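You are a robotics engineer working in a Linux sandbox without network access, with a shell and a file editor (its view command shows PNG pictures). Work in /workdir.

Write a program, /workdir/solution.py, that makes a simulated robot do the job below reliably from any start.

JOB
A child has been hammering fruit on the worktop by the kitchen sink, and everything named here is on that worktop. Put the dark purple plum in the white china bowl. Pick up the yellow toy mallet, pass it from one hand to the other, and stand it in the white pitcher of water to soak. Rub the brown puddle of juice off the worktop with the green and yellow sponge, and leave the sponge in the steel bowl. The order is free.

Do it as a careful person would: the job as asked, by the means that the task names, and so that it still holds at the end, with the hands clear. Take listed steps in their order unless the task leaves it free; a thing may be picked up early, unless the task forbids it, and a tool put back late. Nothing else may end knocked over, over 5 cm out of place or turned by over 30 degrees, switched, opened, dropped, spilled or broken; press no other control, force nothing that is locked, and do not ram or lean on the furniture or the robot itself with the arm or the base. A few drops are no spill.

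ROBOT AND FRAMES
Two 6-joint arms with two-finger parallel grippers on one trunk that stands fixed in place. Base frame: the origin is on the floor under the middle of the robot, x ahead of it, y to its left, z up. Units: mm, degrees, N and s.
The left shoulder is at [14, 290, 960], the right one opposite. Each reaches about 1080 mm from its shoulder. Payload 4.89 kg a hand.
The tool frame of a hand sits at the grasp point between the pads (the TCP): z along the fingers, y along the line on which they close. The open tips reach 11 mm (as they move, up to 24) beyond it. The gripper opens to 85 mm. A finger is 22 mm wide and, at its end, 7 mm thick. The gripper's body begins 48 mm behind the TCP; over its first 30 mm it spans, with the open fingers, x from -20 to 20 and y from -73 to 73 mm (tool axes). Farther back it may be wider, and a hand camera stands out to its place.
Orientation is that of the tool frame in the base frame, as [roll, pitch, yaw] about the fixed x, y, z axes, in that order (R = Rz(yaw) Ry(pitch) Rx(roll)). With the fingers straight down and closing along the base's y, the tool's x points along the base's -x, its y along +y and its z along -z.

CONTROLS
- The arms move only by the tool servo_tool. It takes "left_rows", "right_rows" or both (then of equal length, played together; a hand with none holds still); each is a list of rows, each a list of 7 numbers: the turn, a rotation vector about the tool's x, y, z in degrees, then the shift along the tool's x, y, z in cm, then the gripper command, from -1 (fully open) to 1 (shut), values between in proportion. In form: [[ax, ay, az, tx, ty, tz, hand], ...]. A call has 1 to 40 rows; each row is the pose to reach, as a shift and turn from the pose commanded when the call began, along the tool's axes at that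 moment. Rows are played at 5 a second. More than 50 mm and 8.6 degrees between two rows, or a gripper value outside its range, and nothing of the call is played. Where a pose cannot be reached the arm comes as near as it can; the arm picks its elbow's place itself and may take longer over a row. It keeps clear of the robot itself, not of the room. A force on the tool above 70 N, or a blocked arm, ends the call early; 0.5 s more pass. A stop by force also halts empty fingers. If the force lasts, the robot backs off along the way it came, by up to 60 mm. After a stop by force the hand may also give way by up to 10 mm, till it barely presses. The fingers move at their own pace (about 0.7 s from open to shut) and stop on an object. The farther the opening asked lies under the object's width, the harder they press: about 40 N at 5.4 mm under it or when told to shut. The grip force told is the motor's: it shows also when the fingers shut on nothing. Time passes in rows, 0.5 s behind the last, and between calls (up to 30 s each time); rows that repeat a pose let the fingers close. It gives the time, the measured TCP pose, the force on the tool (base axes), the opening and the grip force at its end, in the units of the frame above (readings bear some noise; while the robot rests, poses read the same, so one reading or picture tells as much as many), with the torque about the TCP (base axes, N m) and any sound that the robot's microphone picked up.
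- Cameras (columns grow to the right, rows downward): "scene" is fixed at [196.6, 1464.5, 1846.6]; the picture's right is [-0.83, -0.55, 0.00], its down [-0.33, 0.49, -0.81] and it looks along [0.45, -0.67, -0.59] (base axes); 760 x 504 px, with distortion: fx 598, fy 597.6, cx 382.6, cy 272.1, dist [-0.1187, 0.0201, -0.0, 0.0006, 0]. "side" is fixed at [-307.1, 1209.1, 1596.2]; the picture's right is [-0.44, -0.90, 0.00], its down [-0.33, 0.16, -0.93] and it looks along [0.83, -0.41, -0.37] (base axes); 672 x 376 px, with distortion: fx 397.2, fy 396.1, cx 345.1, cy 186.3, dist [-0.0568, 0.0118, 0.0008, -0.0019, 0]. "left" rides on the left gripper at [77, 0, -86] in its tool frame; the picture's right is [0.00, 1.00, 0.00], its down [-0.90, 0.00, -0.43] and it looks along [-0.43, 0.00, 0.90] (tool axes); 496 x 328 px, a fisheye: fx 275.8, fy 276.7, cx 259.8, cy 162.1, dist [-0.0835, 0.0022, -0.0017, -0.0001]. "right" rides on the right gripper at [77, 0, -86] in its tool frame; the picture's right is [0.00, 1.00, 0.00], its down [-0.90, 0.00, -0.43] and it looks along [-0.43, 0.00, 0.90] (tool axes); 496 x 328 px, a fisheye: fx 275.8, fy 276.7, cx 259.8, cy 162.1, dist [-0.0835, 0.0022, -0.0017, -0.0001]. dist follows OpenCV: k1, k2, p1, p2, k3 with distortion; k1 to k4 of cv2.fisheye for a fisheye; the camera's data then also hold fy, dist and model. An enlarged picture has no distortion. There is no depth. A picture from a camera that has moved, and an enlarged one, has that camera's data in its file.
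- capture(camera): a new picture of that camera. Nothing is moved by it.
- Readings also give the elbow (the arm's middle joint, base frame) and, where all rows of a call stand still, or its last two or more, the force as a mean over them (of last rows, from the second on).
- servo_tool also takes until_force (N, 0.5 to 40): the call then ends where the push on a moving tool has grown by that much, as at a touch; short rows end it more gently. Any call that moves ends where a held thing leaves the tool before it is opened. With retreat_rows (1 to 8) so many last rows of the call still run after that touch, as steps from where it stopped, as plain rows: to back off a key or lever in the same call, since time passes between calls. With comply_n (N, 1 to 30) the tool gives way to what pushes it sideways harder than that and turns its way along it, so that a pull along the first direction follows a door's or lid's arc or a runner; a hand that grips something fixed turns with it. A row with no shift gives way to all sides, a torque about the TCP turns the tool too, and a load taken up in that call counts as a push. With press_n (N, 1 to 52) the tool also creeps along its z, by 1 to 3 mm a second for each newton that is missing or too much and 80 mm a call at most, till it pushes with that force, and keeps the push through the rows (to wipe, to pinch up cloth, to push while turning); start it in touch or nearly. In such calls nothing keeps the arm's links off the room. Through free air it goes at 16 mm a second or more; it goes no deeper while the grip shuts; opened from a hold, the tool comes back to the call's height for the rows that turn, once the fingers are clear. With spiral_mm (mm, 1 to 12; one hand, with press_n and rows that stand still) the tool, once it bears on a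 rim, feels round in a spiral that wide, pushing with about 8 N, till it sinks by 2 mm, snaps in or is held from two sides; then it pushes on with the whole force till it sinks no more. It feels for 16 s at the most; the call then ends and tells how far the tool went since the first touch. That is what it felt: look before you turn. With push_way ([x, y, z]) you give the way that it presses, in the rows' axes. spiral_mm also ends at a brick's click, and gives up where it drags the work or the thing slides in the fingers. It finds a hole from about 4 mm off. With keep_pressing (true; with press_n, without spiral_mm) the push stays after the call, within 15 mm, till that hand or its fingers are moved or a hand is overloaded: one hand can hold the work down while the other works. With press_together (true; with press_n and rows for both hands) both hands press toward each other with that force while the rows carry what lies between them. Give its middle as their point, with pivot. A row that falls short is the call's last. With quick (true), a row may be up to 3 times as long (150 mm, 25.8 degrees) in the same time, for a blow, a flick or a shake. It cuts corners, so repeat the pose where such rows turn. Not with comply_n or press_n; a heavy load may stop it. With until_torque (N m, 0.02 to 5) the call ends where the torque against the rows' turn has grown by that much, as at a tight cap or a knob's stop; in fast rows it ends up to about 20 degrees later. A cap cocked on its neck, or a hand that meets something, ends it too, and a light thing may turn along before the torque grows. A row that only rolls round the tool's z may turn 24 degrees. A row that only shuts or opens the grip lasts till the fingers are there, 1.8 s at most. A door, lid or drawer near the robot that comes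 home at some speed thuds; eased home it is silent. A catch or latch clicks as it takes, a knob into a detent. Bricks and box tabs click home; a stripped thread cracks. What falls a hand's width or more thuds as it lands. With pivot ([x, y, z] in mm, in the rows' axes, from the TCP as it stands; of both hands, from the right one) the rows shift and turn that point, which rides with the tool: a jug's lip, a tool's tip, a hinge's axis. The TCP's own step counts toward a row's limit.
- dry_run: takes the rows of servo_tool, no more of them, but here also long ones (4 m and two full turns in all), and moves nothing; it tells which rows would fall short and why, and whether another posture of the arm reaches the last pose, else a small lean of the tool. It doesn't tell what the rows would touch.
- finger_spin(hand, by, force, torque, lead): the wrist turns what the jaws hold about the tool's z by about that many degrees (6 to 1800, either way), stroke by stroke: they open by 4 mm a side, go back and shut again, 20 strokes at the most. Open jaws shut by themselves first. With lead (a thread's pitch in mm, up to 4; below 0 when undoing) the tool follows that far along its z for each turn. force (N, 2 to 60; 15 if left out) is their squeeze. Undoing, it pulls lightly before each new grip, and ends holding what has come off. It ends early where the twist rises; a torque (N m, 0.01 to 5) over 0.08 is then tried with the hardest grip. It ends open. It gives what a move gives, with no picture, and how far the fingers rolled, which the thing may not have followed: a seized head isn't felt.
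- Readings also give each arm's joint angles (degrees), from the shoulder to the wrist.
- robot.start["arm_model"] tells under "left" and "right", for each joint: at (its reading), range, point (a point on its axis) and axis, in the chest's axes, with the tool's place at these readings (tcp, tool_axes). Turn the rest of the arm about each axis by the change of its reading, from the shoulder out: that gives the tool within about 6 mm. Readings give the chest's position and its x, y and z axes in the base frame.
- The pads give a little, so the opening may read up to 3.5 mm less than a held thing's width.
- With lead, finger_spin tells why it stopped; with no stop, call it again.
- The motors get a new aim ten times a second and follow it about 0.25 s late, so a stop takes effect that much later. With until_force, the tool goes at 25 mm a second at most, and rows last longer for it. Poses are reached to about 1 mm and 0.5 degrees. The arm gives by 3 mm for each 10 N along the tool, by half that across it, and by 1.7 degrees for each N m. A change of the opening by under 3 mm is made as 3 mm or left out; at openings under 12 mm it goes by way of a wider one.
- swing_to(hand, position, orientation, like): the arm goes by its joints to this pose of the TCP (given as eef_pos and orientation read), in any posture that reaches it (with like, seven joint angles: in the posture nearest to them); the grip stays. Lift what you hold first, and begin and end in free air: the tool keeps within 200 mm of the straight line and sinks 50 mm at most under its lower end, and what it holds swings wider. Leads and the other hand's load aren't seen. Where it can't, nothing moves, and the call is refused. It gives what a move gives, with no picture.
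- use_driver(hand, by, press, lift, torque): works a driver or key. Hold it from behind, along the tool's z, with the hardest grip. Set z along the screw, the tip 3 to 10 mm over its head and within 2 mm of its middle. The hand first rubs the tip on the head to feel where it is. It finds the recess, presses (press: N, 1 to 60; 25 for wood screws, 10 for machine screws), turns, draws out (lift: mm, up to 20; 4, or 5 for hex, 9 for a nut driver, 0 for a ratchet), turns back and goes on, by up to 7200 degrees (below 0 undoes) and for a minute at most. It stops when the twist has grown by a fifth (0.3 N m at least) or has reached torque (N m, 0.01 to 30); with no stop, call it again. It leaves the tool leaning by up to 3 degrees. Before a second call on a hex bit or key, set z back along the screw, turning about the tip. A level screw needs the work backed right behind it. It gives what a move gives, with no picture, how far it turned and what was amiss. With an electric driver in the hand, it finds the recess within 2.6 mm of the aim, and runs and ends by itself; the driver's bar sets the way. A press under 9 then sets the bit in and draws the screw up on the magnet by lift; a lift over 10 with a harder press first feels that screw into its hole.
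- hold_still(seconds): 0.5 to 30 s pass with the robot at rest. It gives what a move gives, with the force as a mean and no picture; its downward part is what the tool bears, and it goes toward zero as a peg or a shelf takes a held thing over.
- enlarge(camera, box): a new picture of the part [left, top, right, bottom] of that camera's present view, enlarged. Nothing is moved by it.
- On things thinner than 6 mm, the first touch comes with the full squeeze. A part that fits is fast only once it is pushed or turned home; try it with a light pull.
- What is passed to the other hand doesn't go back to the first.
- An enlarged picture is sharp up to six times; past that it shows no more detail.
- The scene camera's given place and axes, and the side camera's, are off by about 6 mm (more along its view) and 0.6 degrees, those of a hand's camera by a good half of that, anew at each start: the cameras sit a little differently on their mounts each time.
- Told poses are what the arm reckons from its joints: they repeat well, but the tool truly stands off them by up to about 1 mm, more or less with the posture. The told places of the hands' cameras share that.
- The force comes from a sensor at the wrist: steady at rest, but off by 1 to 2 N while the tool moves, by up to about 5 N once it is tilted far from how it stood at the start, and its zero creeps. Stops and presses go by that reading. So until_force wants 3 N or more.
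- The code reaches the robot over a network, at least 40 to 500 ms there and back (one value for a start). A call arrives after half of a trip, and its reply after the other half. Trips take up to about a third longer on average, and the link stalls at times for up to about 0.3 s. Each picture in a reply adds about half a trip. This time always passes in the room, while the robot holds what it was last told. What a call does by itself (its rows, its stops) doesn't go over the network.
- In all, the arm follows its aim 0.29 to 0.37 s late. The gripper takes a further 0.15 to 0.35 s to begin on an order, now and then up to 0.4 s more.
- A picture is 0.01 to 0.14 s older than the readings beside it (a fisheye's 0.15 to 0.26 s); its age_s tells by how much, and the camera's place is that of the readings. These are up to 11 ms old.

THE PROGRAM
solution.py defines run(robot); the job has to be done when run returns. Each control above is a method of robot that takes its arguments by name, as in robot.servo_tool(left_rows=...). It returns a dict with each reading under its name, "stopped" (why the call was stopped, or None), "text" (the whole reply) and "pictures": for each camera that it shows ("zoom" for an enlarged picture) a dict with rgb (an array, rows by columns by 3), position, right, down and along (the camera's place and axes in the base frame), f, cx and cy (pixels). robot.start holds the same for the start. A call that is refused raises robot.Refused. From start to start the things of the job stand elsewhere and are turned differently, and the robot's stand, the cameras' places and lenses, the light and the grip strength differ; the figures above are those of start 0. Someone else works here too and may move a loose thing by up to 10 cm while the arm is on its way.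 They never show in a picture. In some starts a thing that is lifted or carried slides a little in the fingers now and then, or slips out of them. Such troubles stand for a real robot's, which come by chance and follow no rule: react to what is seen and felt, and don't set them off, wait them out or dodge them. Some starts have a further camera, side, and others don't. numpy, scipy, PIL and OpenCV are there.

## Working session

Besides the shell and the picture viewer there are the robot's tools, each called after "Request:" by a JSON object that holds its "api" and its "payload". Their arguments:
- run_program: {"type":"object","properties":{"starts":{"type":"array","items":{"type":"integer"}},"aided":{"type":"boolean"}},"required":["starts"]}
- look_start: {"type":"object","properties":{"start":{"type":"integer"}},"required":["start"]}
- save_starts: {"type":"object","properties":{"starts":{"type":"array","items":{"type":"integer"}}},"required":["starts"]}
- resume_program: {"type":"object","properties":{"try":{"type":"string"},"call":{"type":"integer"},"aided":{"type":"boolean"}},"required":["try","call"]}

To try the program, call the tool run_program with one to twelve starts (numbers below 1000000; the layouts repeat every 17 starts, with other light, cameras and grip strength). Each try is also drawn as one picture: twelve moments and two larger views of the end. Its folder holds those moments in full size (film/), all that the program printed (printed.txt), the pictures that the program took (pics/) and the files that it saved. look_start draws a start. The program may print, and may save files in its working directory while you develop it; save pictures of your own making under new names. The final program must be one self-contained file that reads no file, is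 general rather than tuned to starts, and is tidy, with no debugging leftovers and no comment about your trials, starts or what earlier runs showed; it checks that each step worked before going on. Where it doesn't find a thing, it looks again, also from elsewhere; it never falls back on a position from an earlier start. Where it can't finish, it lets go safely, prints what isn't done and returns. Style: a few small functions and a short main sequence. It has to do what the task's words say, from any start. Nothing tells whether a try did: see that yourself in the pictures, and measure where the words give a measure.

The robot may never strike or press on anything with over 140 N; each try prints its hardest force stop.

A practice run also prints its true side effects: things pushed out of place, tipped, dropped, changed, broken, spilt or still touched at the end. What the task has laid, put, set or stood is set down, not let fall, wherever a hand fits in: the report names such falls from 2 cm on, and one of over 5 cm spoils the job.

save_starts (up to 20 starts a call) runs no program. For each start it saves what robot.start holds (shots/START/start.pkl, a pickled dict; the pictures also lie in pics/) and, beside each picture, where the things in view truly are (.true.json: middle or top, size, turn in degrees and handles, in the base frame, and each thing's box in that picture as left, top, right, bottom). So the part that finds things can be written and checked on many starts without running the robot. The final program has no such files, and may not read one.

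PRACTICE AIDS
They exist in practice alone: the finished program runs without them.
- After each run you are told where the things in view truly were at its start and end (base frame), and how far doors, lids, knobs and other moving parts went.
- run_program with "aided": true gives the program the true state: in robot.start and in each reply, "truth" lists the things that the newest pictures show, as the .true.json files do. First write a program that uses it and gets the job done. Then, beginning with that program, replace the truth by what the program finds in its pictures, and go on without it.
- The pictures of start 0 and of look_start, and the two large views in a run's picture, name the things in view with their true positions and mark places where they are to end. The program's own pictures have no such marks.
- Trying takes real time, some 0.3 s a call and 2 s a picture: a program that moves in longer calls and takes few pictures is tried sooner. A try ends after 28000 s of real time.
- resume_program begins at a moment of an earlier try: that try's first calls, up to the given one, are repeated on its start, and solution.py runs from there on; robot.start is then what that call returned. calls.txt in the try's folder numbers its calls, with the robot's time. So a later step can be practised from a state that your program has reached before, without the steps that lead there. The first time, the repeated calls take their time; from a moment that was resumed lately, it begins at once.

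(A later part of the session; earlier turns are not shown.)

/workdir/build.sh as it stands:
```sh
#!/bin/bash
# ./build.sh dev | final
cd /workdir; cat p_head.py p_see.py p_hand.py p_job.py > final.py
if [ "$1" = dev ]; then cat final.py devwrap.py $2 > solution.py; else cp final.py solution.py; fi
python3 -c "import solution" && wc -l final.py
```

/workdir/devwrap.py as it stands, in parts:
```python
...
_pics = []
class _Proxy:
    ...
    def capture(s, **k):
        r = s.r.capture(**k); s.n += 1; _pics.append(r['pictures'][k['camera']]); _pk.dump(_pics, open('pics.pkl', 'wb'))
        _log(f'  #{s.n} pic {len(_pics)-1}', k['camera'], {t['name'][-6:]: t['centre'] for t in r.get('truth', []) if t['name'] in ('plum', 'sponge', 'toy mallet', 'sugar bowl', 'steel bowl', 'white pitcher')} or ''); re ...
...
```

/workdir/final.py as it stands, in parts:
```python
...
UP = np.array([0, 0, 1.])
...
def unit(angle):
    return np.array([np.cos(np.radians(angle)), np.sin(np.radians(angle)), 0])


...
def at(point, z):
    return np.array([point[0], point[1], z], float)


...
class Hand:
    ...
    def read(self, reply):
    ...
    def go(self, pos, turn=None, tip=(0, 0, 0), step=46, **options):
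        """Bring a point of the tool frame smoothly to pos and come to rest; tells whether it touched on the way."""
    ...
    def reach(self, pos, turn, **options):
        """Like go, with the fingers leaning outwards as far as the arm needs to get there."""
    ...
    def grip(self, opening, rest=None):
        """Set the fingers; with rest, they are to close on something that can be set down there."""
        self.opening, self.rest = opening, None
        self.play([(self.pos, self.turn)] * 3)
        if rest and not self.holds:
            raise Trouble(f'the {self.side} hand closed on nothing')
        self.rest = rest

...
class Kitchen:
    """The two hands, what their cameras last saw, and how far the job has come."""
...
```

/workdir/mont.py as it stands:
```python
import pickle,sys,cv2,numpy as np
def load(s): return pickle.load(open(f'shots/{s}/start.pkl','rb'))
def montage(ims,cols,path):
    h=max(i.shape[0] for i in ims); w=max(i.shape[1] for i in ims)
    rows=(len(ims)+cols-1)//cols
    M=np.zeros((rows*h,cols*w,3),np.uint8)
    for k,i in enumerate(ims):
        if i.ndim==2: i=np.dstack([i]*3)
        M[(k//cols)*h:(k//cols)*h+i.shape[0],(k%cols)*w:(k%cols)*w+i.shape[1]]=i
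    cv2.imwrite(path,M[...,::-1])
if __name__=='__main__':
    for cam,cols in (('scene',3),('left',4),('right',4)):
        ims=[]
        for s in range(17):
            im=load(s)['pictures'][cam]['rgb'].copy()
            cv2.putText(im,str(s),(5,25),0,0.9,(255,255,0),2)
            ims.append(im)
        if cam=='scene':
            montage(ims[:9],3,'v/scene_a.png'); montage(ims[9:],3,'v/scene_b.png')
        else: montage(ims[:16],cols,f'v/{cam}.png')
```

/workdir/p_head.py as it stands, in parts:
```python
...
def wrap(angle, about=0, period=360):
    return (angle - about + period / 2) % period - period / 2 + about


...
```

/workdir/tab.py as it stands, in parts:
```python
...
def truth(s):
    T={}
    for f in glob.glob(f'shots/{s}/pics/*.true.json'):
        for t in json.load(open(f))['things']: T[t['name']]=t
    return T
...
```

```bash
cd /workdir && grep -n "" runs/010_start33/log.txt | sed -n 60,135p | cut -c1-220; cat runs/011_start33/log.txt | cut -c1-220; ls runs/011_start33 runs/010_start33
```

```text
60:#39 81.7 R n3 [603   0 853] o [-180    0  180] F [ 0.2 -0.1  0.2] gap 73.9 gf 0.0  
61:#40 84.4 R n9 [ 603    0 1050] o [-180    0  180] F [-0.7  0.4 -1.2] gap 73.9 gf 0.1  
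62:#41 87.7 R n12 [ 480 -260 1049] o [ 180    5 -162] F [0.4 0.3 0. ] gap 84.8 gf 0.0  
63:#42 91.0 R n12 [ 480 -260 1310] o [ 180    5 -162] F [-0.3  0.2  0.6] gap 84.8 gf 0.0  
64:#43 94.4 L n12 [ 481  261 1050] o [-180    5  162] F [0.4 0.8 1.1] gap 78.4 gf 0.0  
65:#44 97.9 L n13 [ 603    0 1050] o [-180    0 -180] F [-0.4  1.   0.9] gap 78.4 gf 0.1  
66:  #45 pic 10 left {'plum': [723.0, 89.0, 843.0], 'r bowl': [730.0, 100.0, 863.0], 'mallet': [602.0, -242.0, 832.0], 'itcher': [880.0, -87.0, 905.0], 'sponge': [581.0, 0.0, 836.0], 'l bowl': [986.0, 109.0, 856.0]}
67:     see_sponge (array([579.7,  -2.3, 852. ]), 1.7899105548858643)
68:#46 100.0 L n3 [ 580   -2 1050] o [-180    0 -178] F [-0.2  1.1  0.3] gap 78.4 gf 0.2  
69:#47 102.1 L n6 [580  -2 950] o [ 180    0 -178] F [-0.4  0.7  1.2] gap 78.4 gf 0.0  
70:  #48 pic 11 left {'plum': [723.0, 89.0, 843.0], 'r bowl': [730.0, 100.0, 863.0], 'mallet': [602.0, -242.0, 832.0], 'itcher': [880.0, -87.0, 905.0], 'sponge': [581.0, 0.0, 836.0], 'l bowl': [986.0, 109.0, 856.0]}
71:     see_sponge (array([578.7,  -2.1, 852. ]), 1.7357046604156494)
72:#49 104.5 L n5 [578  -2 890] o [ 180    0 -178] F [-0.5  0.9  0.7] gap 78.4 gf 0.0  
73:#50 107.4 L n4 until_force=4 [578  -2 851] o [-180    0 -178] F [0.1 1.1 0.7] gap 78.4 gf 0.0  
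74:#51 109.5 L n3 [579  -3 852] o [-180    0 -179] F [-0.5  1.2  4.5] gap 48.0 gf 6.6  
75:#52 111.0 L n3 [578  -3 878] o [-180    0 -179] F [-0.5  1.3  0.3] gap 47.7 gf 5.1  
76:#53 113.0 L n5 [628 -62 878] o [-180    0 -180] F [0.  1.  0.9] gap 47.7 gf 4.9  
77:#54 114.5 L n3 [627 -62 876] o [-180    0 -180] F [0.  1.3 0.8] gap 48.0 gf 5.6  
78:#55 116.1 L n4 until_force=3 [627 -62 868] o [-180    0 -180] F [0.4 1.  1.7] gap 48.0 gf 5.4 stopped in row 1 (left hand): the force on the tool changed by as much as was asked; the commanded pose now lies on the row
79:#56 125.0 L n40 press_n=6 [585 -79 849] o [180   0 180] F [-3.9  1.2  6. ] gap 48.3 gf 6.8  
80:#57 130.7 L n24 press_n=6 [644 -76 849] o [180   0 180] F [-0.8  4.1  6.1] gap 48.0 gf 6.9  
81:#58 133.5 L n9 [ 645  -76 1048] o [180   0 180] F [0.4 1.1 0.3] gap 47.7 gf 5.0  
82:#59 136.6 L n11 [ 603  154 1050] o [180   0 180] F [-0.2  1.1  0.1] gap 47.7 gf 5.1  
83:  #60 pic 12 right {'plum': [723.0, 89.0, 843.0], 'r bowl': [730.0, 100.0, 863.0], 'mallet': [594.0, -285.0, 832.0], 'itcher': [880.0, -87.0, 905.0], 'sponge': [606.0, 153.0, 1029.0], 'l bowl': [986.0, 109.0, 856.0]}
84:     see_juice []
85:#61 141.2 L n16 [ 974  108 1049] o [-180   27  161] F [-0.7  0.9  1.1] gap 47.7 gf 5.1  
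86:  #62 pic 13 left {'plum': [723.0, 89.0, 843.0], 'r bowl': [730.0, 100.0, 863.0], 'mallet': [594.0, -285.0, 832.0], 'itcher': [880.0, -87.0, 905.0], 'sponge': [985.0, 104.0, 1032.0], 'l bowl': [986.0, 109.0, 856.0]}
87:     see_rim steel bowl [990. 106. 891.]
88:#63 143.8 L n6 [990 106 936] o [180  23 161] F [-0.4  0.4  1. ] gap 47.7 gf 4.8  
89:#64 147.8 L n5 until_force=3 [990 106 869] o [180  21 161] F [-0.2  1.8  2.5] gap 48.0 gf 6.2 stopped in row 3 (left hand): the force on the tool changed by as much as was asked; the commanded pose now lies on the row
90:#65 149.3 L n3 [990 106 873] o [180  21 161] F [-1.1  1.3  1.1] gap 48.0 gf 5.6  
91:#66 151.2 L n3 [990 106 873] o [180  20 161] F [0.  1.  1.4] gap 68.0 gf 0.2  
92:#67 153.9 L n9 [ 990  107 1050] o [-180   31  161] F [-0.4  0.7  1.2] gap 67.5 gf 0.2  
93:  #68 pic 14 left {'plum': [723.0, 89.0, 843.0], 'r bowl': [730.0, 100.0, 863.0], 'mallet': [594.0, -285.0, 832.0], 'itcher': [880.0, -87.0, 905.0], 'sponge': [1005.0, 107.0, 1016.0], 'l bowl': [987.0, 109.0, 856.0]}
94:     see_rim steel bowl [988. 108. 891.]
95:     area_in 0
96:#69 159.6 L n21 [ 481  261 1048] o [-180    5  162] F [0.  1.5 0.4] gap 85.1 gf 0.0  
97:#70 162.9 L n12 [ 480  258 1310] o [180   5 162] F [-0.5  0.5  0.2] gap 85.1 gf 0.0  
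98:  #71 pic 15 left {'plum': [723.0, 89.0, 843.0], 'r bowl': [730.0, 100.0, 863.0], 'mallet': [594.0, -285.0, 832.0], 'itcher': [880.0, -87.0, 905.0], 'sponge': [486.0, 273.0, 1278.0], 'l bowl': [987.0, 109.0, 856.0]}
99:  #72 pic 16 right {'plum': [723.0, 89.0, 843.0], 'r bowl': [730.0, 100.0, 863.0], 'mallet': [594.0, -285.0, 832.0], 'itcher': [880.0, -87.0, 905.0], 'sponge': [486.0, 273.0, 1278.0], 'l bowl': [987.0, 109.0, 856.0]}
100:     see_rim china bowl [722.  98. 906.]
101:     see_rim steel bowl [1006.  -32.  891.]
102:     see_rim pitcher [886. -82. 990.]
103:     see_handle -156
104:     see_edge 526.0
105:     see_sponge None
106:     see_sponge None
107:#73 166.7 L n7 [ 499  140 1260] o [-180   14  180] F [-1.   1.7  1.6] gap 85.1 gf 0.0  
108:#74 169.0 R n7 [ 500 -140 1260] o [180  14 180] F [-0.9 -1.1  0.8] gap 84.8 gf 0.1  
109:  #75 pic 17 left {'plum': [723.0, 89.0, 843.0], 'r bowl': [730.0, 100.0, 863.0], 'mallet': [594.0, -285.0, 832.0], 'itcher': [880.0, -87.0, 905.0], 'sponge': [504.0, 155.0, 1229.0], 'l bowl': [987.0, 109.0, 856.0]}
110:  #76 pic 18 right {'plum': [723.0, 89.0, 843.0], 'r bowl': [730.0, 100.0, 863.0], 'mallet': [594.0, -285.0, 832.0], 'itcher': [880.0, -87.0, 905.0], 'sponge': [504.0, 155.0, 1229.0], 'l bowl': [987.0, 109.0, 856.0]}
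111:     see_rim china bowl [720. 100. 906.]
112:     see_rim steel bowl [1026.  -58.  891.]
113:     see_rim pitcher [886. -80. 990.]
114:     see_handle -158
115:     see_edge 526.0
116:     see_sponge None
117:     see_sponge None
118:#77 173.9 L n13 [ 480  440 1311] o [180   5 170] F [-0.1  1.   0.4] gap 85.1 gf 0.2  
119:#78 177.5 R n13 [ 480 -440 1310] o [-180    5 -170] F [-0.6 -0.4  0.6] gap 84.8 gf 0.1  
120:  #79 pic 19 left {'plum': [723.0, 89.0, 843.0], 'r bowl': [730.0, 100.0, 863.0], 'mallet': [594.0, -285.0, 832.0], 'itcher': [880.0, -87.0, 905.0], 'sponge': [483.0, 455.0, 1279.0], 'l bowl': [987.0, 109.0, 856.0]}
121:  #80 pic 20 right {'plum': [723.0, 89.0, 843.0], 'r bowl': [730.0, 100.0, 863.0], 'mallet': [594.0, -285.0, 832.0], 'itcher': [880.0, -87.0, 905.0], 'sponge': [483.0, 455.0, 1279.0], 'l bowl': [987.0, 109.0, 856.0]}
122:     see_rim china bowl [720.  96. 906.]
123:     see_rim steel bowl [1118. -556.  891.]
124:     see_rim pitcher [864. 180. 990.]
125:     see_handle -92
126:     see_edge 526.0
127:     see_sponge None
128:     see_sponge None
129:!!! TROUBLE the sponge was not found
130:#81 184.7 L n40 [ 831 -111 1165] o [-180   28  152] F [-0.2  0.6  1.1] gap 85.1 gf 0.1  
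131:#82 190.1 L n21 [ 481  260 1051] o [180   5 162] F [0.3 0.7 0.4] gap 85.1 gf 0.1  
132:#83 193.2 L n11 [ 480  260 1310] o [-180    5  162] F [0.3 1.1 0.8] gap 85.1 gf 0.1  
133:#84 195.9 R n9 [ 480 -260 1310] o [-180    5 -162] F [-0.3 -0.5  0.4] gap 84.8 gf 0.1  
134:  #85 pic 21 left {'plum': [723.0, 89.0, 843.0], 'r bowl': [730.0, 100.0, 863.0], 'mallet': [594.0, -285.0, 832.0], 'itcher': [880.0, -87.0, 905.0], 'sponge': [485.0, 276.0, 1277.0], 'l bowl': [987.0, 109.0, 856.0]}
135:  #86 pic 22 right {'plum': [723.0, 89.0, 843.0], 'r bowl': [730.0, 100.0, 863.0], 'mallet': [594.0, -285.0, 832.0], 'itcher': [880.0, -87.0, 905.0], 'sponge': [485.0, 276.0, 1277.0], 'l bowl': [987.0, 109.0, 856.0]}
#1 148.3 L n5 until_force=3 [990 105 869] o [180  21 161] F [-0.1  0.5  3.1] gap 48.0 gf 5.8 stopped in row 3 (left hand): the force on the tool changed by as much as was asked; the commanded pose now lies on the row's l
#2 150.2 L n3 [990 106 873] o [180  21 161] F [-0.8  0.4  1.6] gap 48.0 gf 4.8  
#3 152.2 L n3 [990 106 873] o [180  21 161] F [-0.2  0.1  1.2] gap 68.0 gf 0.0  
#4 154.3 L n4 [990 105 915] o [-180   22  161] F [-0.1  0.6  0.7] gap 67.5 gf 0.1  
#5 157.6 L n4 until_force=3 [990 106 875] o [180  20 161] F [0.1 1.7 2.4] gap 68.0 gf 0.1  
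#6 159.8 L n3 [990 106 875] o [179  20 161] F [-0.1  1.   2. ] gap 84.8 gf 0.0  
#7 161.5 L n5 [1004  102  880] o [180  20 161] F [-0.2  1.1  0.6] gap 84.8 gf 0.0  
!!! TROUBLE the left hand cannot reach [1014.   98.  883.]
Traceback (most recent call last):
  File "solution.py", line 649, in run
    try: _run(_Proxy(robot))
         ~~~~^^^^^^^^^^^^^^^
  File "solution.py", line 661, in _run
    for d in(25,-25,0): L.go(at(rim+d*unit(-19),L.pos[2]+(8 if d==25 else 0)),step=15); print(d,L.pos)
                        ~~~~^^^^^^^^^^^^^^^^^^^^^^^^^^^^^^^^^^^^^^^^^^^^^^^^^^^^^^^^^^
  File "solution.py", line 247, in go
    raise Trouble(f'the {self.side} hand cannot reach {goal.round()}')
<run_path>.Trouble: the left hand cannot reach [1014.   98.  883.]

runs/010_start33:
calls.txt
film
film.png
log.txt
pics
pics.pkl
printed.txt
solution.py

runs/011_start33:
calls.txt
film
film.png
log.txt
pics
pics.pkl
printed.txt
solution.py
```

```bash
cd /workdir && python3 - <<'E'
import pickle,cv2,numpy as np
P=pickle.load(open('runs/010_start33/pics.pkl','rb'))
from mont import montage
ims=[cv2.resize(P[i]['rgb'],None,fx=1.5,fy=1.5) for i in (13,14,15)]
P2=pickle.load(open('runs/011_start33/pics.pkl','rb'))
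ims+=[cv2.resize(p['rgb'],None,fx=1.5,fy=1.5) for p in P2[1:4]]
montage(ims,2,'v/a.png')
E
cat runs/011_start33/printed.txt | head -20
```

```text
held [990. 106. 936.] [[999.0, 102.0, 918.0]]
touch [990. 105. 869.] [[998.0, 102.0, 856.0]]
open [990. 106. 873.] [[997.0, 104.0, 859.0]]
up [990. 105. 915.] [[1001.0, 110.0, 876.0]]
open85 [990. 106. 875.] [[996.0, 105.0, 858.0]]
trouble: the left hand cannot reach [1014.   98.  883.]
Traceback (most recent call last):
  File "solution.py", line 649, in run
    try: _run(_Proxy(robot))
         ~~~~^^^^^^^^^^^^^^^
  File "solution.py", line 661, in _run
    for d in(25,-25,0): L.go(at(rim+d*unit(-19),L.pos[2]+(8 if d==25 else 0)),step=15); print(d,L.pos)
                        ~~~~^^^^^^^^^^^^^^^^^^^^^^^^^^^^^^^^^^^^^^^^^^^^^^^^^^^^^^^^^^
  File "solution.py", line 247, in go
    raise Trouble(f'the {self.side} hand cannot reach {goal.round()}')
<run_path>.Trouble: the left hand cannot reach [1014.   98.  883.]
```

View /workdir/v/a.png

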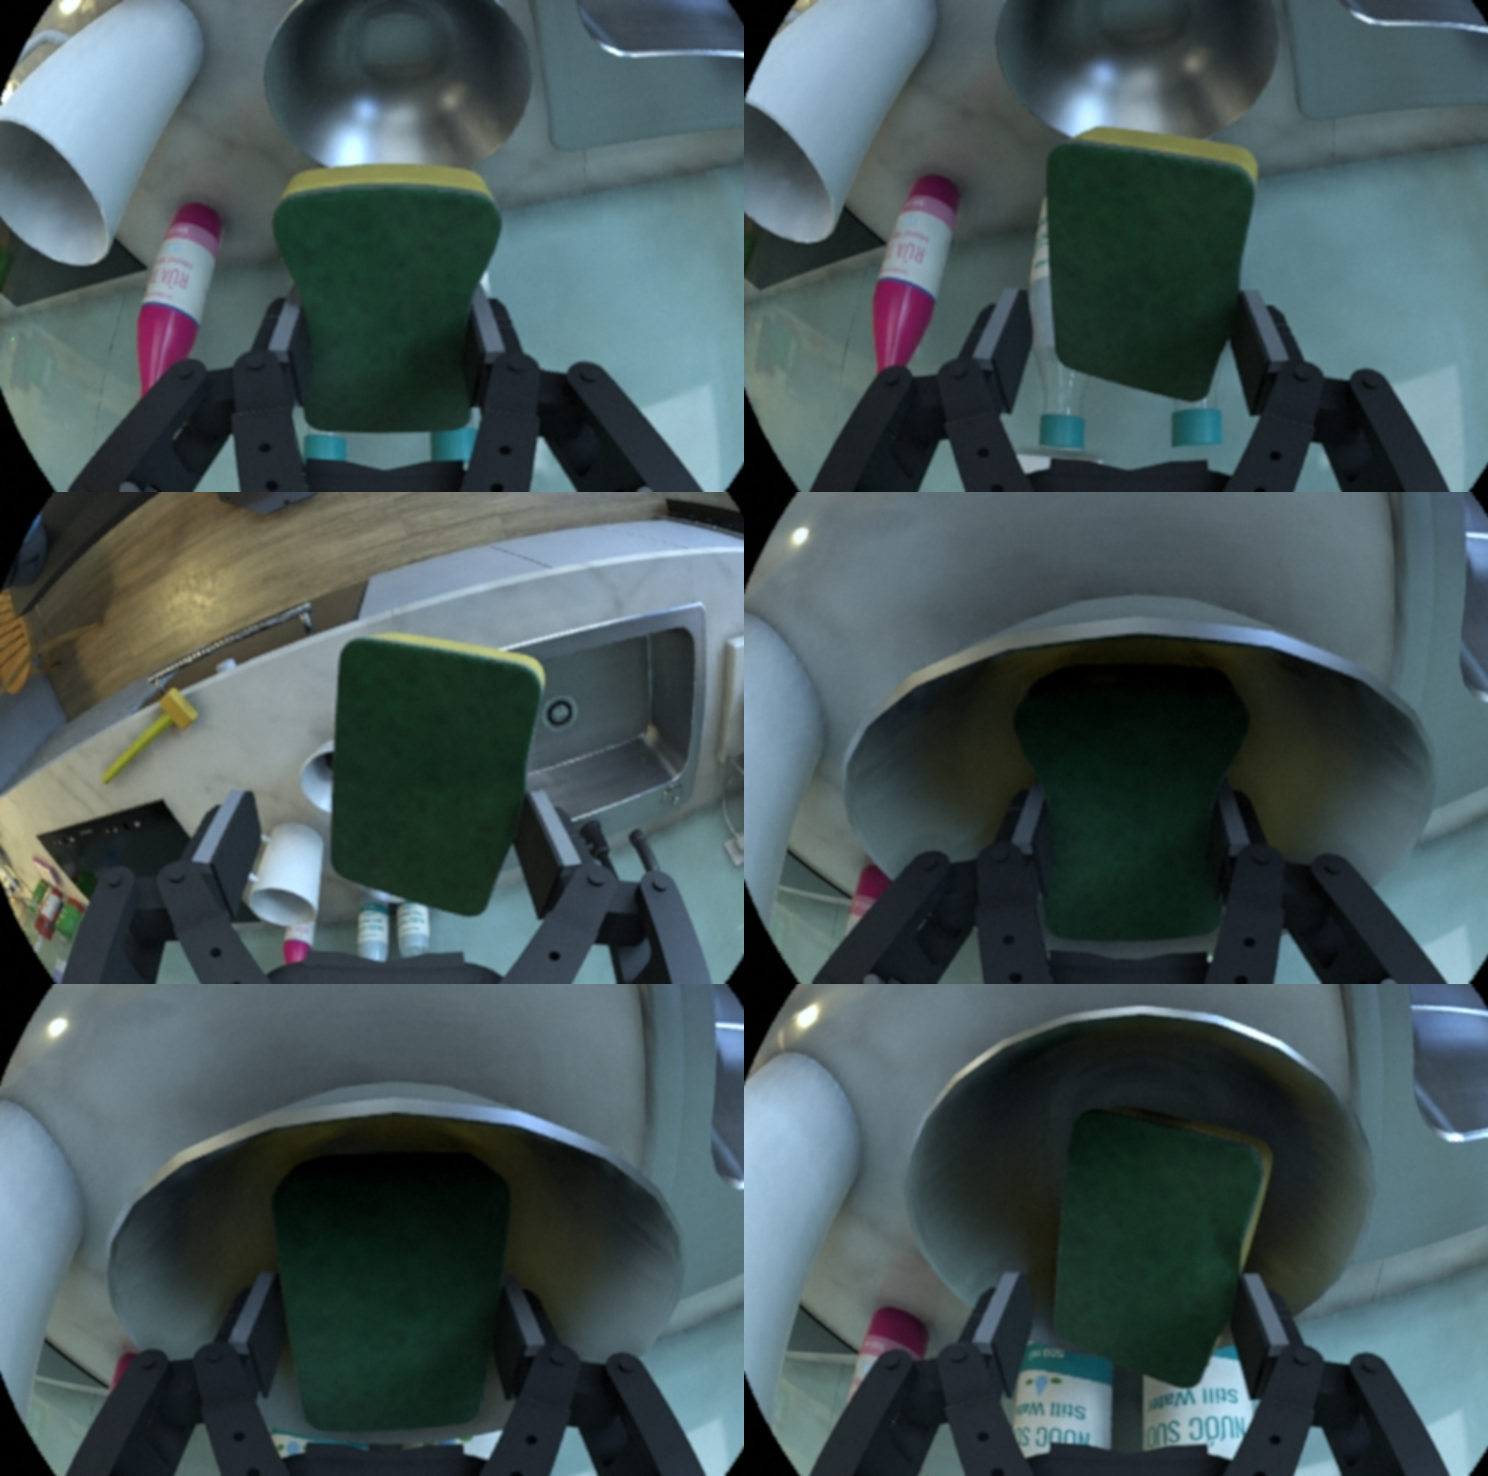

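```bash
cd /workdir && cat > exp2.py <<'E'
def _run(robot):
    k=Kitchen(robot); L=k.left; L.opening=46
    def st(tag):
        r=robot.r.capture(camera='left'); _pics.append(r['pictures']['left']); _pk.dump(_pics, open('pics.pkl', 'wb'))
        c=[t['centre'] for t in r['truth'] if t['name']=='sponge']; print(tag,L.pos.round(),c); return c[0][2]
    rim=np.array([990,106,891.]); turn=(-19,0,0)
    L.reach(at(rim,858),turn,until_force=3); L.go(L.pos+4*UP); L.grip(85); st('open85')
    L.reach(at(rim,920),turn)
    if st('up')<865: return
    L.reach(at(rim,873),turn,until_force=3)
    for d in(-25,15,0): L.reach(at(rim+d*unit(-19),878),turn,step=15); st(f'x{d}')
    L.reach(at(rim,920),turn)
    if st('up2')<865: return
    L.reach(at(rim,873),turn,until_force=3)
    for d in(-25,25,0): L.reach(at(rim,878),(-19+d,0,0),step=15); st(f'yaw{d}')
    L.reach(at(rim,920),turn)
    if st('up3')<865: return
    L.reach(at(rim,873),turn,until_force=3)
    L.grip(50); L.grip(85)
    L.reach(at(rim,920),turn)
    if st('up4')<865: return
E
./build.sh dev exp2.py
```

```text
620 final.py
```

Request:
{"api": "resume_program", "payload": {"try": "010_start33", "call": 63, "aided": true}}

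```text
start 33: the program ran to its end; ended at 154 s after 6 calls; force stops 0; side effects: toy rake was dragged, not carried; picture: runs/012_start33/film.png
truly, at the start (base frame, mm): plum middle [590.0, 253.0, 840.0], turned 5.0 degrees; sugar bowl middle [730.0, 100.0, 863.0], turned -102.0 degrees; toy mallet middle [602.0, -242.0, 832.0], turned 15.0 degrees; white pitcher middle [880.0, -87.0, 905.0], turned 26.0 degrees; appliance stand middle [870.0, 1085.0, 1087.0], turned -90.0 degrees; sponge middle [907.0, -227.0, 836.0]; steel bowl middle [986.0, 109.0, 856.0], turned 83.0 degrees
truly, at the end (base frame, mm): plum middle [723.0, 89.0, 843.0], turned -31.0 degrees; sugar bowl middle [730.0, 100.0, 863.0], turned -102.0 degrees; toy mallet middle [594.0, -285.0, 832.0], turned 18.0 degrees; white pitcher middle [880.0, -87.0, 905.0], turned 26.0 degrees; appliance stand middle [870.0, 1085.0, 1087.0], turned -90.0 degrees; sponge middle [997.0, 104.0, 859.0]; steel bowl middle [987.0, 109.0, 856.0], turned 83.0 degrees; still water bottle middle [1125.0, 100.0, 945.0], turned -90.0 degrees; still water bottle middle [1125.0, 10.0, 945.0], turned -90.0 degrees; hand wash bottle middle [1100.0, -160.0, 940.0], turned -103.0 degrees; tap lever middle [1080.0, 460.0, 892.0], turned to 0.0 degrees (shut 0.0, open 40.0); tap spout middle [1002.0, 520.0, 1092.0], turned to 0.0 degrees (shut 0.0, open 60.0)
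truly, parts that move: tap lever turns from 0 (shut) to 40 (open) degrees: 0 at the start, 0 to 0 on the way, 0 at the end; tap spout turns from 0 (shut) to 60 (open) degrees: 0 at the start, 0 to 0 on the way, 0 at the end
open85 [990. 106. 873.] [[997.0, 104.0, 859.0]]
up [990. 106. 920.] [[997.0, 104.0, 859.0]]
```

```bash
cd /workdir && sed -i "s/L.go(L.pos+4\*UP); L.grip(85); st('open85')/L.go(L.pos+4*UP); L.grip(68); st('open68')/; s/    L.reach(at(rim,873),turn,until_force=3)\n    for d in(-25,15/XX/" exp2.py && python3 - <<'E'
s=open('/workdir/exp2.py').read()
s=s.replace("""    for d in(-25,15,0):""","""    L.grip(85)
    for d in(-25,15,0):""")
open('/workdir/exp2.py','w').write(s)
E
./build.sh dev exp2.py
```

```text
620 final.py
```

Request:
{"api": "resume_program", "payload": {"try": "010_start33", "call": 63, "aided": true}}

```text
start 33: the program ran to its end; ended at 168 s after 16 calls; force stops 0; side effects: toy rake was dragged, not carried; picture: runs/013_start33/film.png
truly, at the start (base frame, mm): plum middle [590.0, 253.0, 840.0], turned 5.0 degrees; sugar bowl middle [730.0, 100.0, 863.0], turned -102.0 degrees; toy mallet middle [602.0, -242.0, 832.0], turned 15.0 degrees; white pitcher middle [880.0, -87.0, 905.0], turned 26.0 degrees; appliance stand middle [870.0, 1085.0, 1087.0], turned -90.0 degrees; sponge middle [907.0, -227.0, 836.0]; steel bowl middle [986.0, 109.0, 856.0], turned 83.0 degrees
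truly, at the end (base frame, mm): plum middle [723.0, 89.0, 843.0], turned -31.0 degrees; sugar bowl middle [730.0, 100.0, 863.0], turned -102.0 degrees; toy mallet middle [594.0, -285.0, 832.0], turned 18.0 degrees; white pitcher middle [880.0, -87.0, 905.0], turned 26.0 degrees; appliance stand middle [870.0, 1085.0, 1087.0], turned -90.0 degrees; sponge middle [996.0, 105.0, 858.0]; steel bowl middle [987.0, 109.0, 856.0], turned 83.0 degrees; still water bottle middle [1125.0, 100.0, 945.0], turned -90.0 degrees; still water bottle middle [1125.0, 10.0, 945.0], turned -90.0 degrees; hand wash bottle middle [1100.0, -160.0, 940.0], turned -103.0 degrees; tap lever middle [1080.0, 460.0, 892.0], turned to 0.0 degrees (shut 0.0, open 40.0); tap spout middle [1002.0, 520.0, 1092.0], turned to 0.0 degrees (shut 0.0, open 60.0)
truly, parts that move: tap lever turns from 0 (shut) to 40 (open) degrees: 0 at the start, 0 to 0 on the way, 0 at the end; tap spout turns from 0 (shut) to 60 (open) degrees: 0 at the start, 0 to 0 on the way, 0 at the end
open68 [990. 106. 873.] [[997.0, 104.0, 859.0]]
up [990. 106. 920.] [[1003.0, 110.0, 880.0]]
x-25 [966. 113. 878.] [[996.0, 105.0, 858.0]]
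x15 [1004.  102.  878.] [[996.0, 105.0, 858.0]]
x0 [990. 106. 878.] [[996.0, 105.0, 858.0]]
up2 [990. 105. 920.] [[996.0, 105.0, 858.0]]
```

```bash
cd /workdir
cat tab.py; python3 - <<'E'
import json,glob,numpy as np
from tab import *
E
```

```text
import json,glob,pickle,sys
import numpy as np
def truth(s):
    T={}
    for f in glob.glob(f'shots/{s}/pics/*.true.json'):
        for t in json.load(open(f))['things']: T[t['name']]=t
    return T
if __name__=='__main__':
  for s in map(int,sys.argv[1:]):
    d=pickle.load(open(f'shots/{s}/start.pkl','rb'))
    T=truth(s)
    print('---',s,d['left_eef_pos'],d['right_eef_pos'],list(d['pictures']),d['chest position'], d['pictures']['scene']['position'], d['pictures']['left']['rgb'].shape,d['pictures']['left']['f'],d['pictures']['left'].get('model'))
    for n,t in sorted(T.items()):
        print('  ',n,t['centre'],t.get('size'),t.get('yaw'),t.get('tilt'),t.get('foot_top_z'),t.get('corners',''))
```

```bash
cd /workdir && ls shots shots/16 shots/16/pics; python3 -c "
import json
for t in json.load(open('shots/16/pics/000_scene.true.json')): print(t)
" | cut -c1-300
```

```text
shots:
0
1
10
1000
107
11
12
123456
13
14
15
16
17
18
19
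2
3
37
4
5
5003
55
6
7
77777
8
9

shots/16:
pics
start.pkl

shots/16/pics:
000_left.json
000_left.png
000_left.true.json
000_right.json
000_right.png
000_right.true.json
000_scene.json
000_scene.png
000_scene.true.json
000_side.json
000_side.png
000_side.true.json
time_s
things
```

```bash
cd /workdir && cat > lay.py <<'E'
from tab import *
import cv2
exec(open('p_head.py').read())
ims=[]
for s in range(17):
    T=truth(s); im=np.full((380,560,3),255,np.uint8)
    P=lambda p:(int(280-p[1]/2),int(380-(p[0]-420)/2))
    m=T['toy mallet']; u=unit(m['yaw']+90); c=np.array(m['centre']); hd=c+147*u
    cv2.line(im,P(c-165*u),P(hd),(0,160,160),10); n=unit(m['yaw']); cv2.line(im,P(hd-30*n),P(hd+30*n),(0,120,255),16)
    cv2.circle(im,P(T['plum']['centre']),10,(120,0,120),-1)
    cv2.circle(im,P(T['sugar bowl']['centre']),30,(0,0,0),1); cv2.circle(im,P(T['steel bowl']['centre']),39,(120,120,120),2)
    p=T['white pitcher']; ax=np.array(p['centre'])+25*unit(p['yaw']); cv2.circle(im,P(ax),30,(255,0,0),2); cv2.line(im,P(ax-60*unit(p['yaw'])),P(ax-105*unit(p['yaw'])),(255,0,0),4)
    cv2.circle(im,P(T['sponge']['centre']),20,(0,160,0),-1)
    others=[(n,t['centre']) for n,t in T.items() if n not in('toy mallet','plum','sugar bowl','steel bowl','white pitcher','sponge')]
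    w=[t for n,t in T.items() if 'hand wash' in n]; 
    off=np.array(w[0]['centre'])-[1050,-110,0] if w else None
    if off is not None:
        cv2.circle(im,P(np.array([550,38,0])+off),34,(60,90,150),-1); cv2.line(im,P([470+off[0],600]),P([470+off[0],-600]),(0,0,0),1)
        cv2.rectangle(im,P(np.array([660,-242,0])+off),P(np.array([1050,-700,0])+off),(0,0,0),1)
        cv2.rectangle(im,P(np.array([583,258,0])+off),P(np.array([990,700,0])+off),(0,0,0),1)
    cv2.putText(im,str(s),(5,20),0,.7,(0,0,0),2); cv2.rectangle(im,(0,0),(559,379),(200,200,200),1); ims.append(im[:,:,::-1])
    print(s,hd.round()[:2],round(wrap(m['yaw']+90)),off)
from mont import montage
montage([cv2.resize(i,None,fx=.8,fy=.8,interpolation=cv2.INTER_AREA) for i in ims],4,'v/a.png')
E
python3 lay.py
```

```text
0 [ 716. -205.] -27 None
1 [628. -67.] 78 None
2 [ 631. -120.] 95 None
3 [ 739. -151.] 28 None
4 [741. -84.] 2 None
5 [ 591. -161.] 112 None
6 [ 441. -188.] 168 None
7 [ 742. -122.] -8 None
8 [628. -99.] 61 None
9 [605. -73.] 89 None
10 [517. -43.] 108 None
11 [616. -50.] 63 None
12 [712. -95.] 34 None
13 [ 735. -164.] 16 None
14 [ 663. -232.] 65 None
15 [566. -99.] 63 None
16 [ 564. -100.] 105 None
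```

View /workdir/v/a.png

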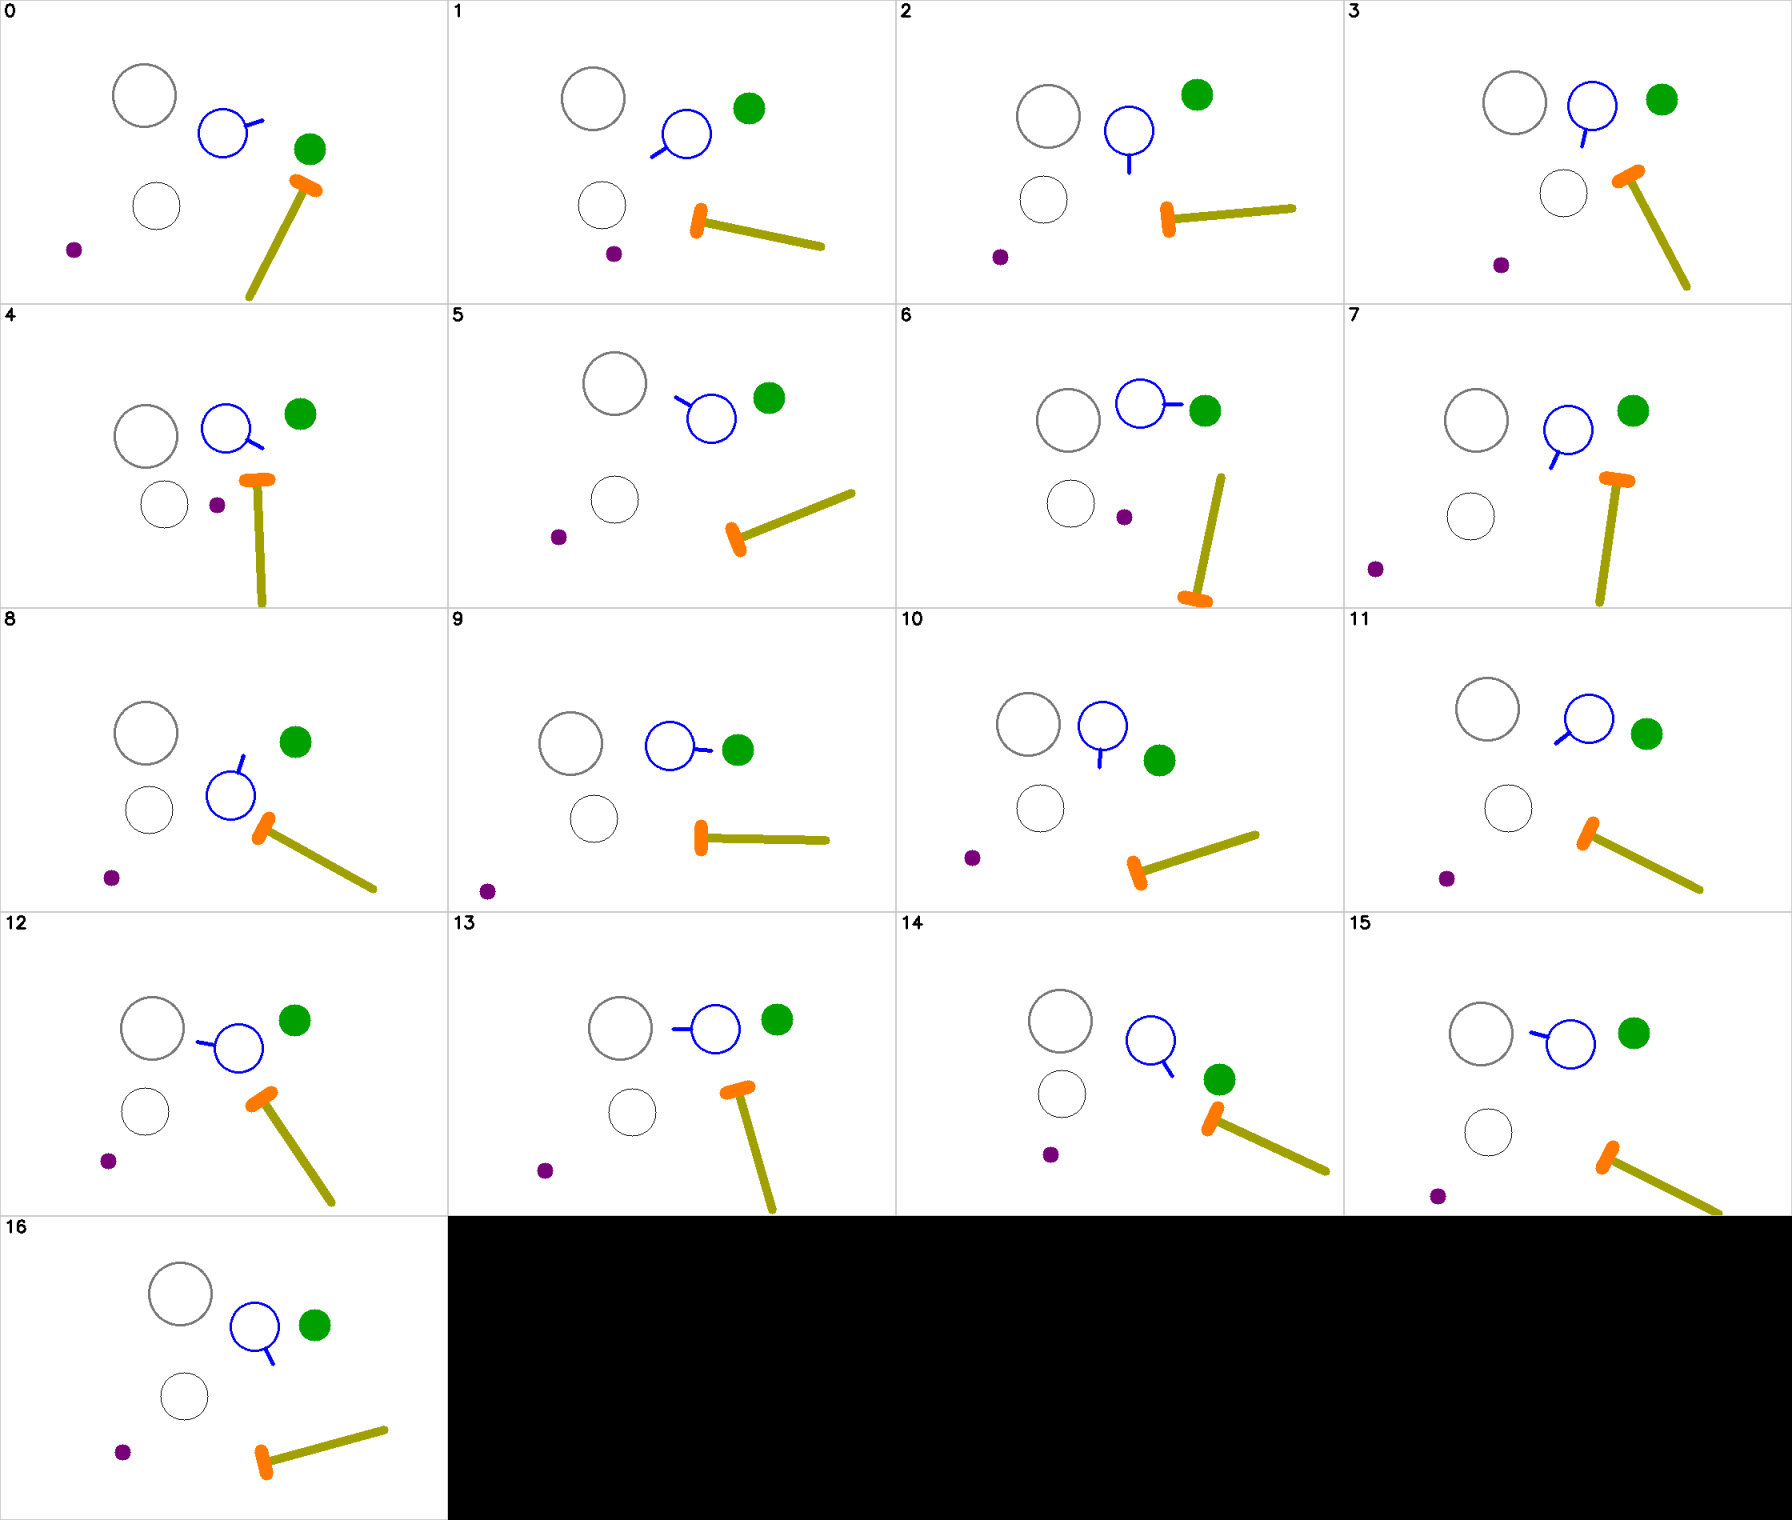

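```bash
cd /workdir && grep -n -B3 "hang\|not seen" runs/010_start{23,25,26,33}/log.txt | grep "pic \|hang\|not seen\|see_mallet" | cut -c1-150 | sed 's/{.*//' | head -70
```

```text
runs/010_start23/log.txt:93:#48 94.0 R n4 until_force=3 [549  -3 853] o [ 180   25 -180] F [-0.8 -0.1  1.8] gap 47.7 gf 4.8 stopped in row 2 (right ha
runs/010_start23/log.txt:114:#66 127.9 L n4 until_force=3 [571 -62 854] o [ 180    0 -180] F [-0.3 -0.2  1.7] gap 47.7 gf 5.4 stopped in row 2 (left h
runs/010_start23/log.txt-122-  #73 pic 20 left 
runs/010_start23/log.txt:125:#75 158.1 L n5 until_force=3 [886 130 869] o [180   0 160] F [-0.4 -0.1  1.5] gap 47.7 gf 6.0 stopped in row 4 (left hand
runs/010_start23/log.txt-157-  #97 pic 26 left 
runs/010_start23/log.txt-158-     see_mallet None
runs/010_start23/log.txt:159:!!! TROUBLE the mallet is not seen in the right hand
runs/010_start23/log.txt:163:#101 217.2 R n4 until_force=3 [ 540 -219  847] o [-180    0  164] F [0.1 0.7 1.2] gap 23.7 gf 28.9 stopped in row 2 (righ
runs/010_start23/log.txt-191-  #121 pic 31 left 
runs/010_start23/log.txt-192-     see_mallet None
runs/010_start23/log.txt:193:!!! TROUBLE the mallet is not seen in the right hand
runs/010_start23/log.txt:197:#125 274.5 R n4 until_force=3 [ 538 -222  847] o [-180    0  163] F [0.1 0.3 0.6] gap 24.1 gf 28.9 stopped in row 2 (righ
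runs/010_start23/log.txt-225-  #145 pic 36 left 
runs/010_start23/log.txt-226-     see_mallet None
runs/010_start23/log.txt:227:!!! TROUBLE the mallet is not seen in the right hand
runs/010_start23/log.txt:231:#149 331.5 R n4 until_force=3 [ 537 -226  847] o [-180    0  163] F [-0.6  0.4  2.3] gap 23.7 gf 30.6 stopped in row 2 (r
runs/010_start23/log.txt-259-  #169 pic 41 left 
runs/010_start23/log.txt-260-     see_mallet None
runs/010_start23/log.txt:261:!!! TROUBLE the mallet is not seen in the right hand
runs/010_start23/log.txt:265:#173 388.6 R n4 until_force=3 [ 537 -231  847] o [180   0 162] F [0.1 0.1 0.1] gap 24.1 gf 29.2 stopped in row 2 (right h
runs/010_start23/log.txt-293-  #193 pic 46 left 
runs/010_start23/log.txt-294-     see_mallet None
runs/010_start23/log.txt:295:!!! TROUBLE the mallet is not seen in the right hand
runs/010_start23/log.txt:299:#197 446.1 R n4 until_force=3 [ 536 -235  847] o [-180    0  162] F [0.7 0.4 0.6] gap 24.1 gf 29.9 stopped in row 2 (righ
runs/010_start25/log.txt:59:#38 75.3 R n4 until_force=3 [556  44 854] o [-180    0  180] F [ 0.  -0.7  1.6] gap 47.6 gf 5.9 stopped in row 2 (right ha
runs/010_start25/log.txt:77:#54 108.3 L n4 until_force=3 [582 -19 855] o [-180    0  180] F [0.5 0.4 0.4] gap 47.6 gf 6.0 stopped in row 2 (left hand)
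runs/010_start25/log.txt-85-  #61 pic 13 left 
runs/010_start25/log.txt:88:#63 139.4 L n5 until_force=3 [870 192 869] o [-180    0  164] F [0.  0.4 1.2] gap 47.2 gf 5.6 stopped in row 3 (left hand)
runs/010_start25/log.txt-120-  #85 pic 19 left 
runs/010_start25/log.txt-121-     see_mallet None
runs/010_start25/log.txt:122:!!! TROUBLE the mallet is not seen in the right hand
runs/010_start25/log.txt:126:#89 211.8 R n4 until_force=3 [ 570 -188  850] o [180   0  56] F [ 0.2 -0.3 -0.1] gap 24.1 gf 26.2 stopped in row 2 (right
runs/010_start25/log.txt-201-  #138 pic 32 left 
runs/010_start25/log.txt-202-     see_mallet (array([ 601.2,  -92.5, 1019. ]), array([ 0.,  0., -1.]))
runs/010_start25/log.txt:203:     hang (array([101.6,  -0. ,  13.9]), np.float64(87.42763460262181))
runs/010_start25/log.txt-211-  #146 pic 33 right 
runs/010_start25/log.txt-213-     see_mallet (array([ 606.8,   55.8, 1029.5]), array([-0., -0., -1.]))
runs/010_start25/log.txt:214:     hang (array([231.6,   0. ,  83. ]), np.float64(72.06071356597843))
runs/010_start25/log.txt-217-  #149 pic 34 right 
runs/010_start25/log.txt-219-     see_mallet (array([ 720.1,   -6.9, 1035.8]), array([ 0.,  0., -1.]))
runs/010_start25/log.txt:220:     hang (array([230.7,   0. ,  81.1]), np.float64(72.18165139136809))
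runs/010_start26/log.txt:82:#47 94.5 R n4 until_force=3 [506  95 853] o [-180   25 -180] F [ 0.  -0.2  1.1] gap 48.0 gf 4.4 stopped in row 2 (right ha
runs/010_start26/log.txt:103:#65 129.4 L n4 until_force=3 [532  36 855] o [180   0 180] F [0.  0.3 1.4] gap 48.5 gf 5.7 stopped in row 2 (left hand): 
runs/010_start26/log.txt-111-  #72 pic 18 left 
runs/010_start26/log.txt:114:#74 161.5 L n5 until_force=3 [844 252 868] o [-180    0  168] F [-0.8  0.4  2.6] gap 48.5 gf 6.1 stopped in row 3 (left h
runs/010_start26/log.txt-169-  #110 pic 28 left 
runs/010_start26/log.txt-170-     see_mallet None
runs/010_start26/log.txt:171:!!! TROUBLE the mallet is not seen in the right hand
runs/010_start26/log.txt:175:#114 265.5 R n4 until_force=3 [ 534 -200  847] o [180   0  86] F [-0.8 -0.3  0.9] gap 23.5 gf 20.7 stopped in row 2 (righ
runs/010_start26/log.txt-203-  #134 pic 33 left 
runs/010_start26/log.txt-204-     see_mallet None
runs/010_start26/log.txt:205:!!! TROUBLE the mallet is not seen in the right hand
runs/010_start26/log.txt:209:#138 335.7 R n4 until_force=3 [ 532 -200  847] o [180   0  86] F [-0.9 -0.4  0.8] gap 23.5 gf 19.6 stopped in row 2 (righ
runs/010_start26/log.txt-237-  #158 pic 38 left 
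runs/010_start26/log.txt-238-     see_mallet None
runs/010_start26/log.txt:239:!!! TROUBLE the mallet is not seen in the right hand
runs/010_start26/log.txt:243:#162 405.8 R n4 until_force=3 [ 529 -200  847] o [180   0  86] F [-0.7  0.3  1. ] gap 23.5 gf 21.5 stopped in row 2 (righ
runs/010_start26/log.txt-271-  #182 pic 43 left 
runs/010_start26/log.txt-272-     see_mallet None
runs/010_start26/log.txt:273:!!! TROUBLE the mallet is not seen in the right hand
runs/010_start26/log.txt:277:#186 476.0 R n4 until_force=3 [ 525 -200  848] o [-180    0   86] F [-0.5  0.   0.6] gap 23.5 gf 22.0 stopped in row 2 (r
runs/010_start33/log.txt:59:#38 79.7 R n4 until_force=3 [603   1 852] o [-180    0  180] F [0.  0.3 2.9] gap 48.0 gf 5.9 stopped in row 2 (right hand)
runs/010_start33/log.txt:78:#55 116.1 L n4 until_force=3 [627 -62 868] o [-180    0 -180] F [0.4 1.  1.7] gap 48.0 gf 5.4 stopped in row 1 (left hand)
runs/010_start33/log.txt-86-  #62 pic 13 left 
runs/010_start33/log.txt:89:#64 147.8 L n5 until_force=3 [990 106 869] o [180  21 161] F [-0.2  1.8  2.5] gap 48.0 gf 6.2 stopped in row 3 (left hand)
runs/010_start33/log.txt-265-  #142 pic 43 left 
runs/010_start33/log.txt-266-     see_mallet (array([ 602.4,  -92.4, 1020.2]), array([ 0.,  0., -1.]))
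runs/010_start33/log.txt:267:     hang (array([99.8,  0. , 14.9]), np.float64(87.93944168962295))
runs/010_start33/log.txt-275-  #150 pic 44 right 
runs/010_start33/log.txt-277-     see_mallet (array([ 766.3,   -9. , 1024.9]), array([-0., -0., -1.]))
```

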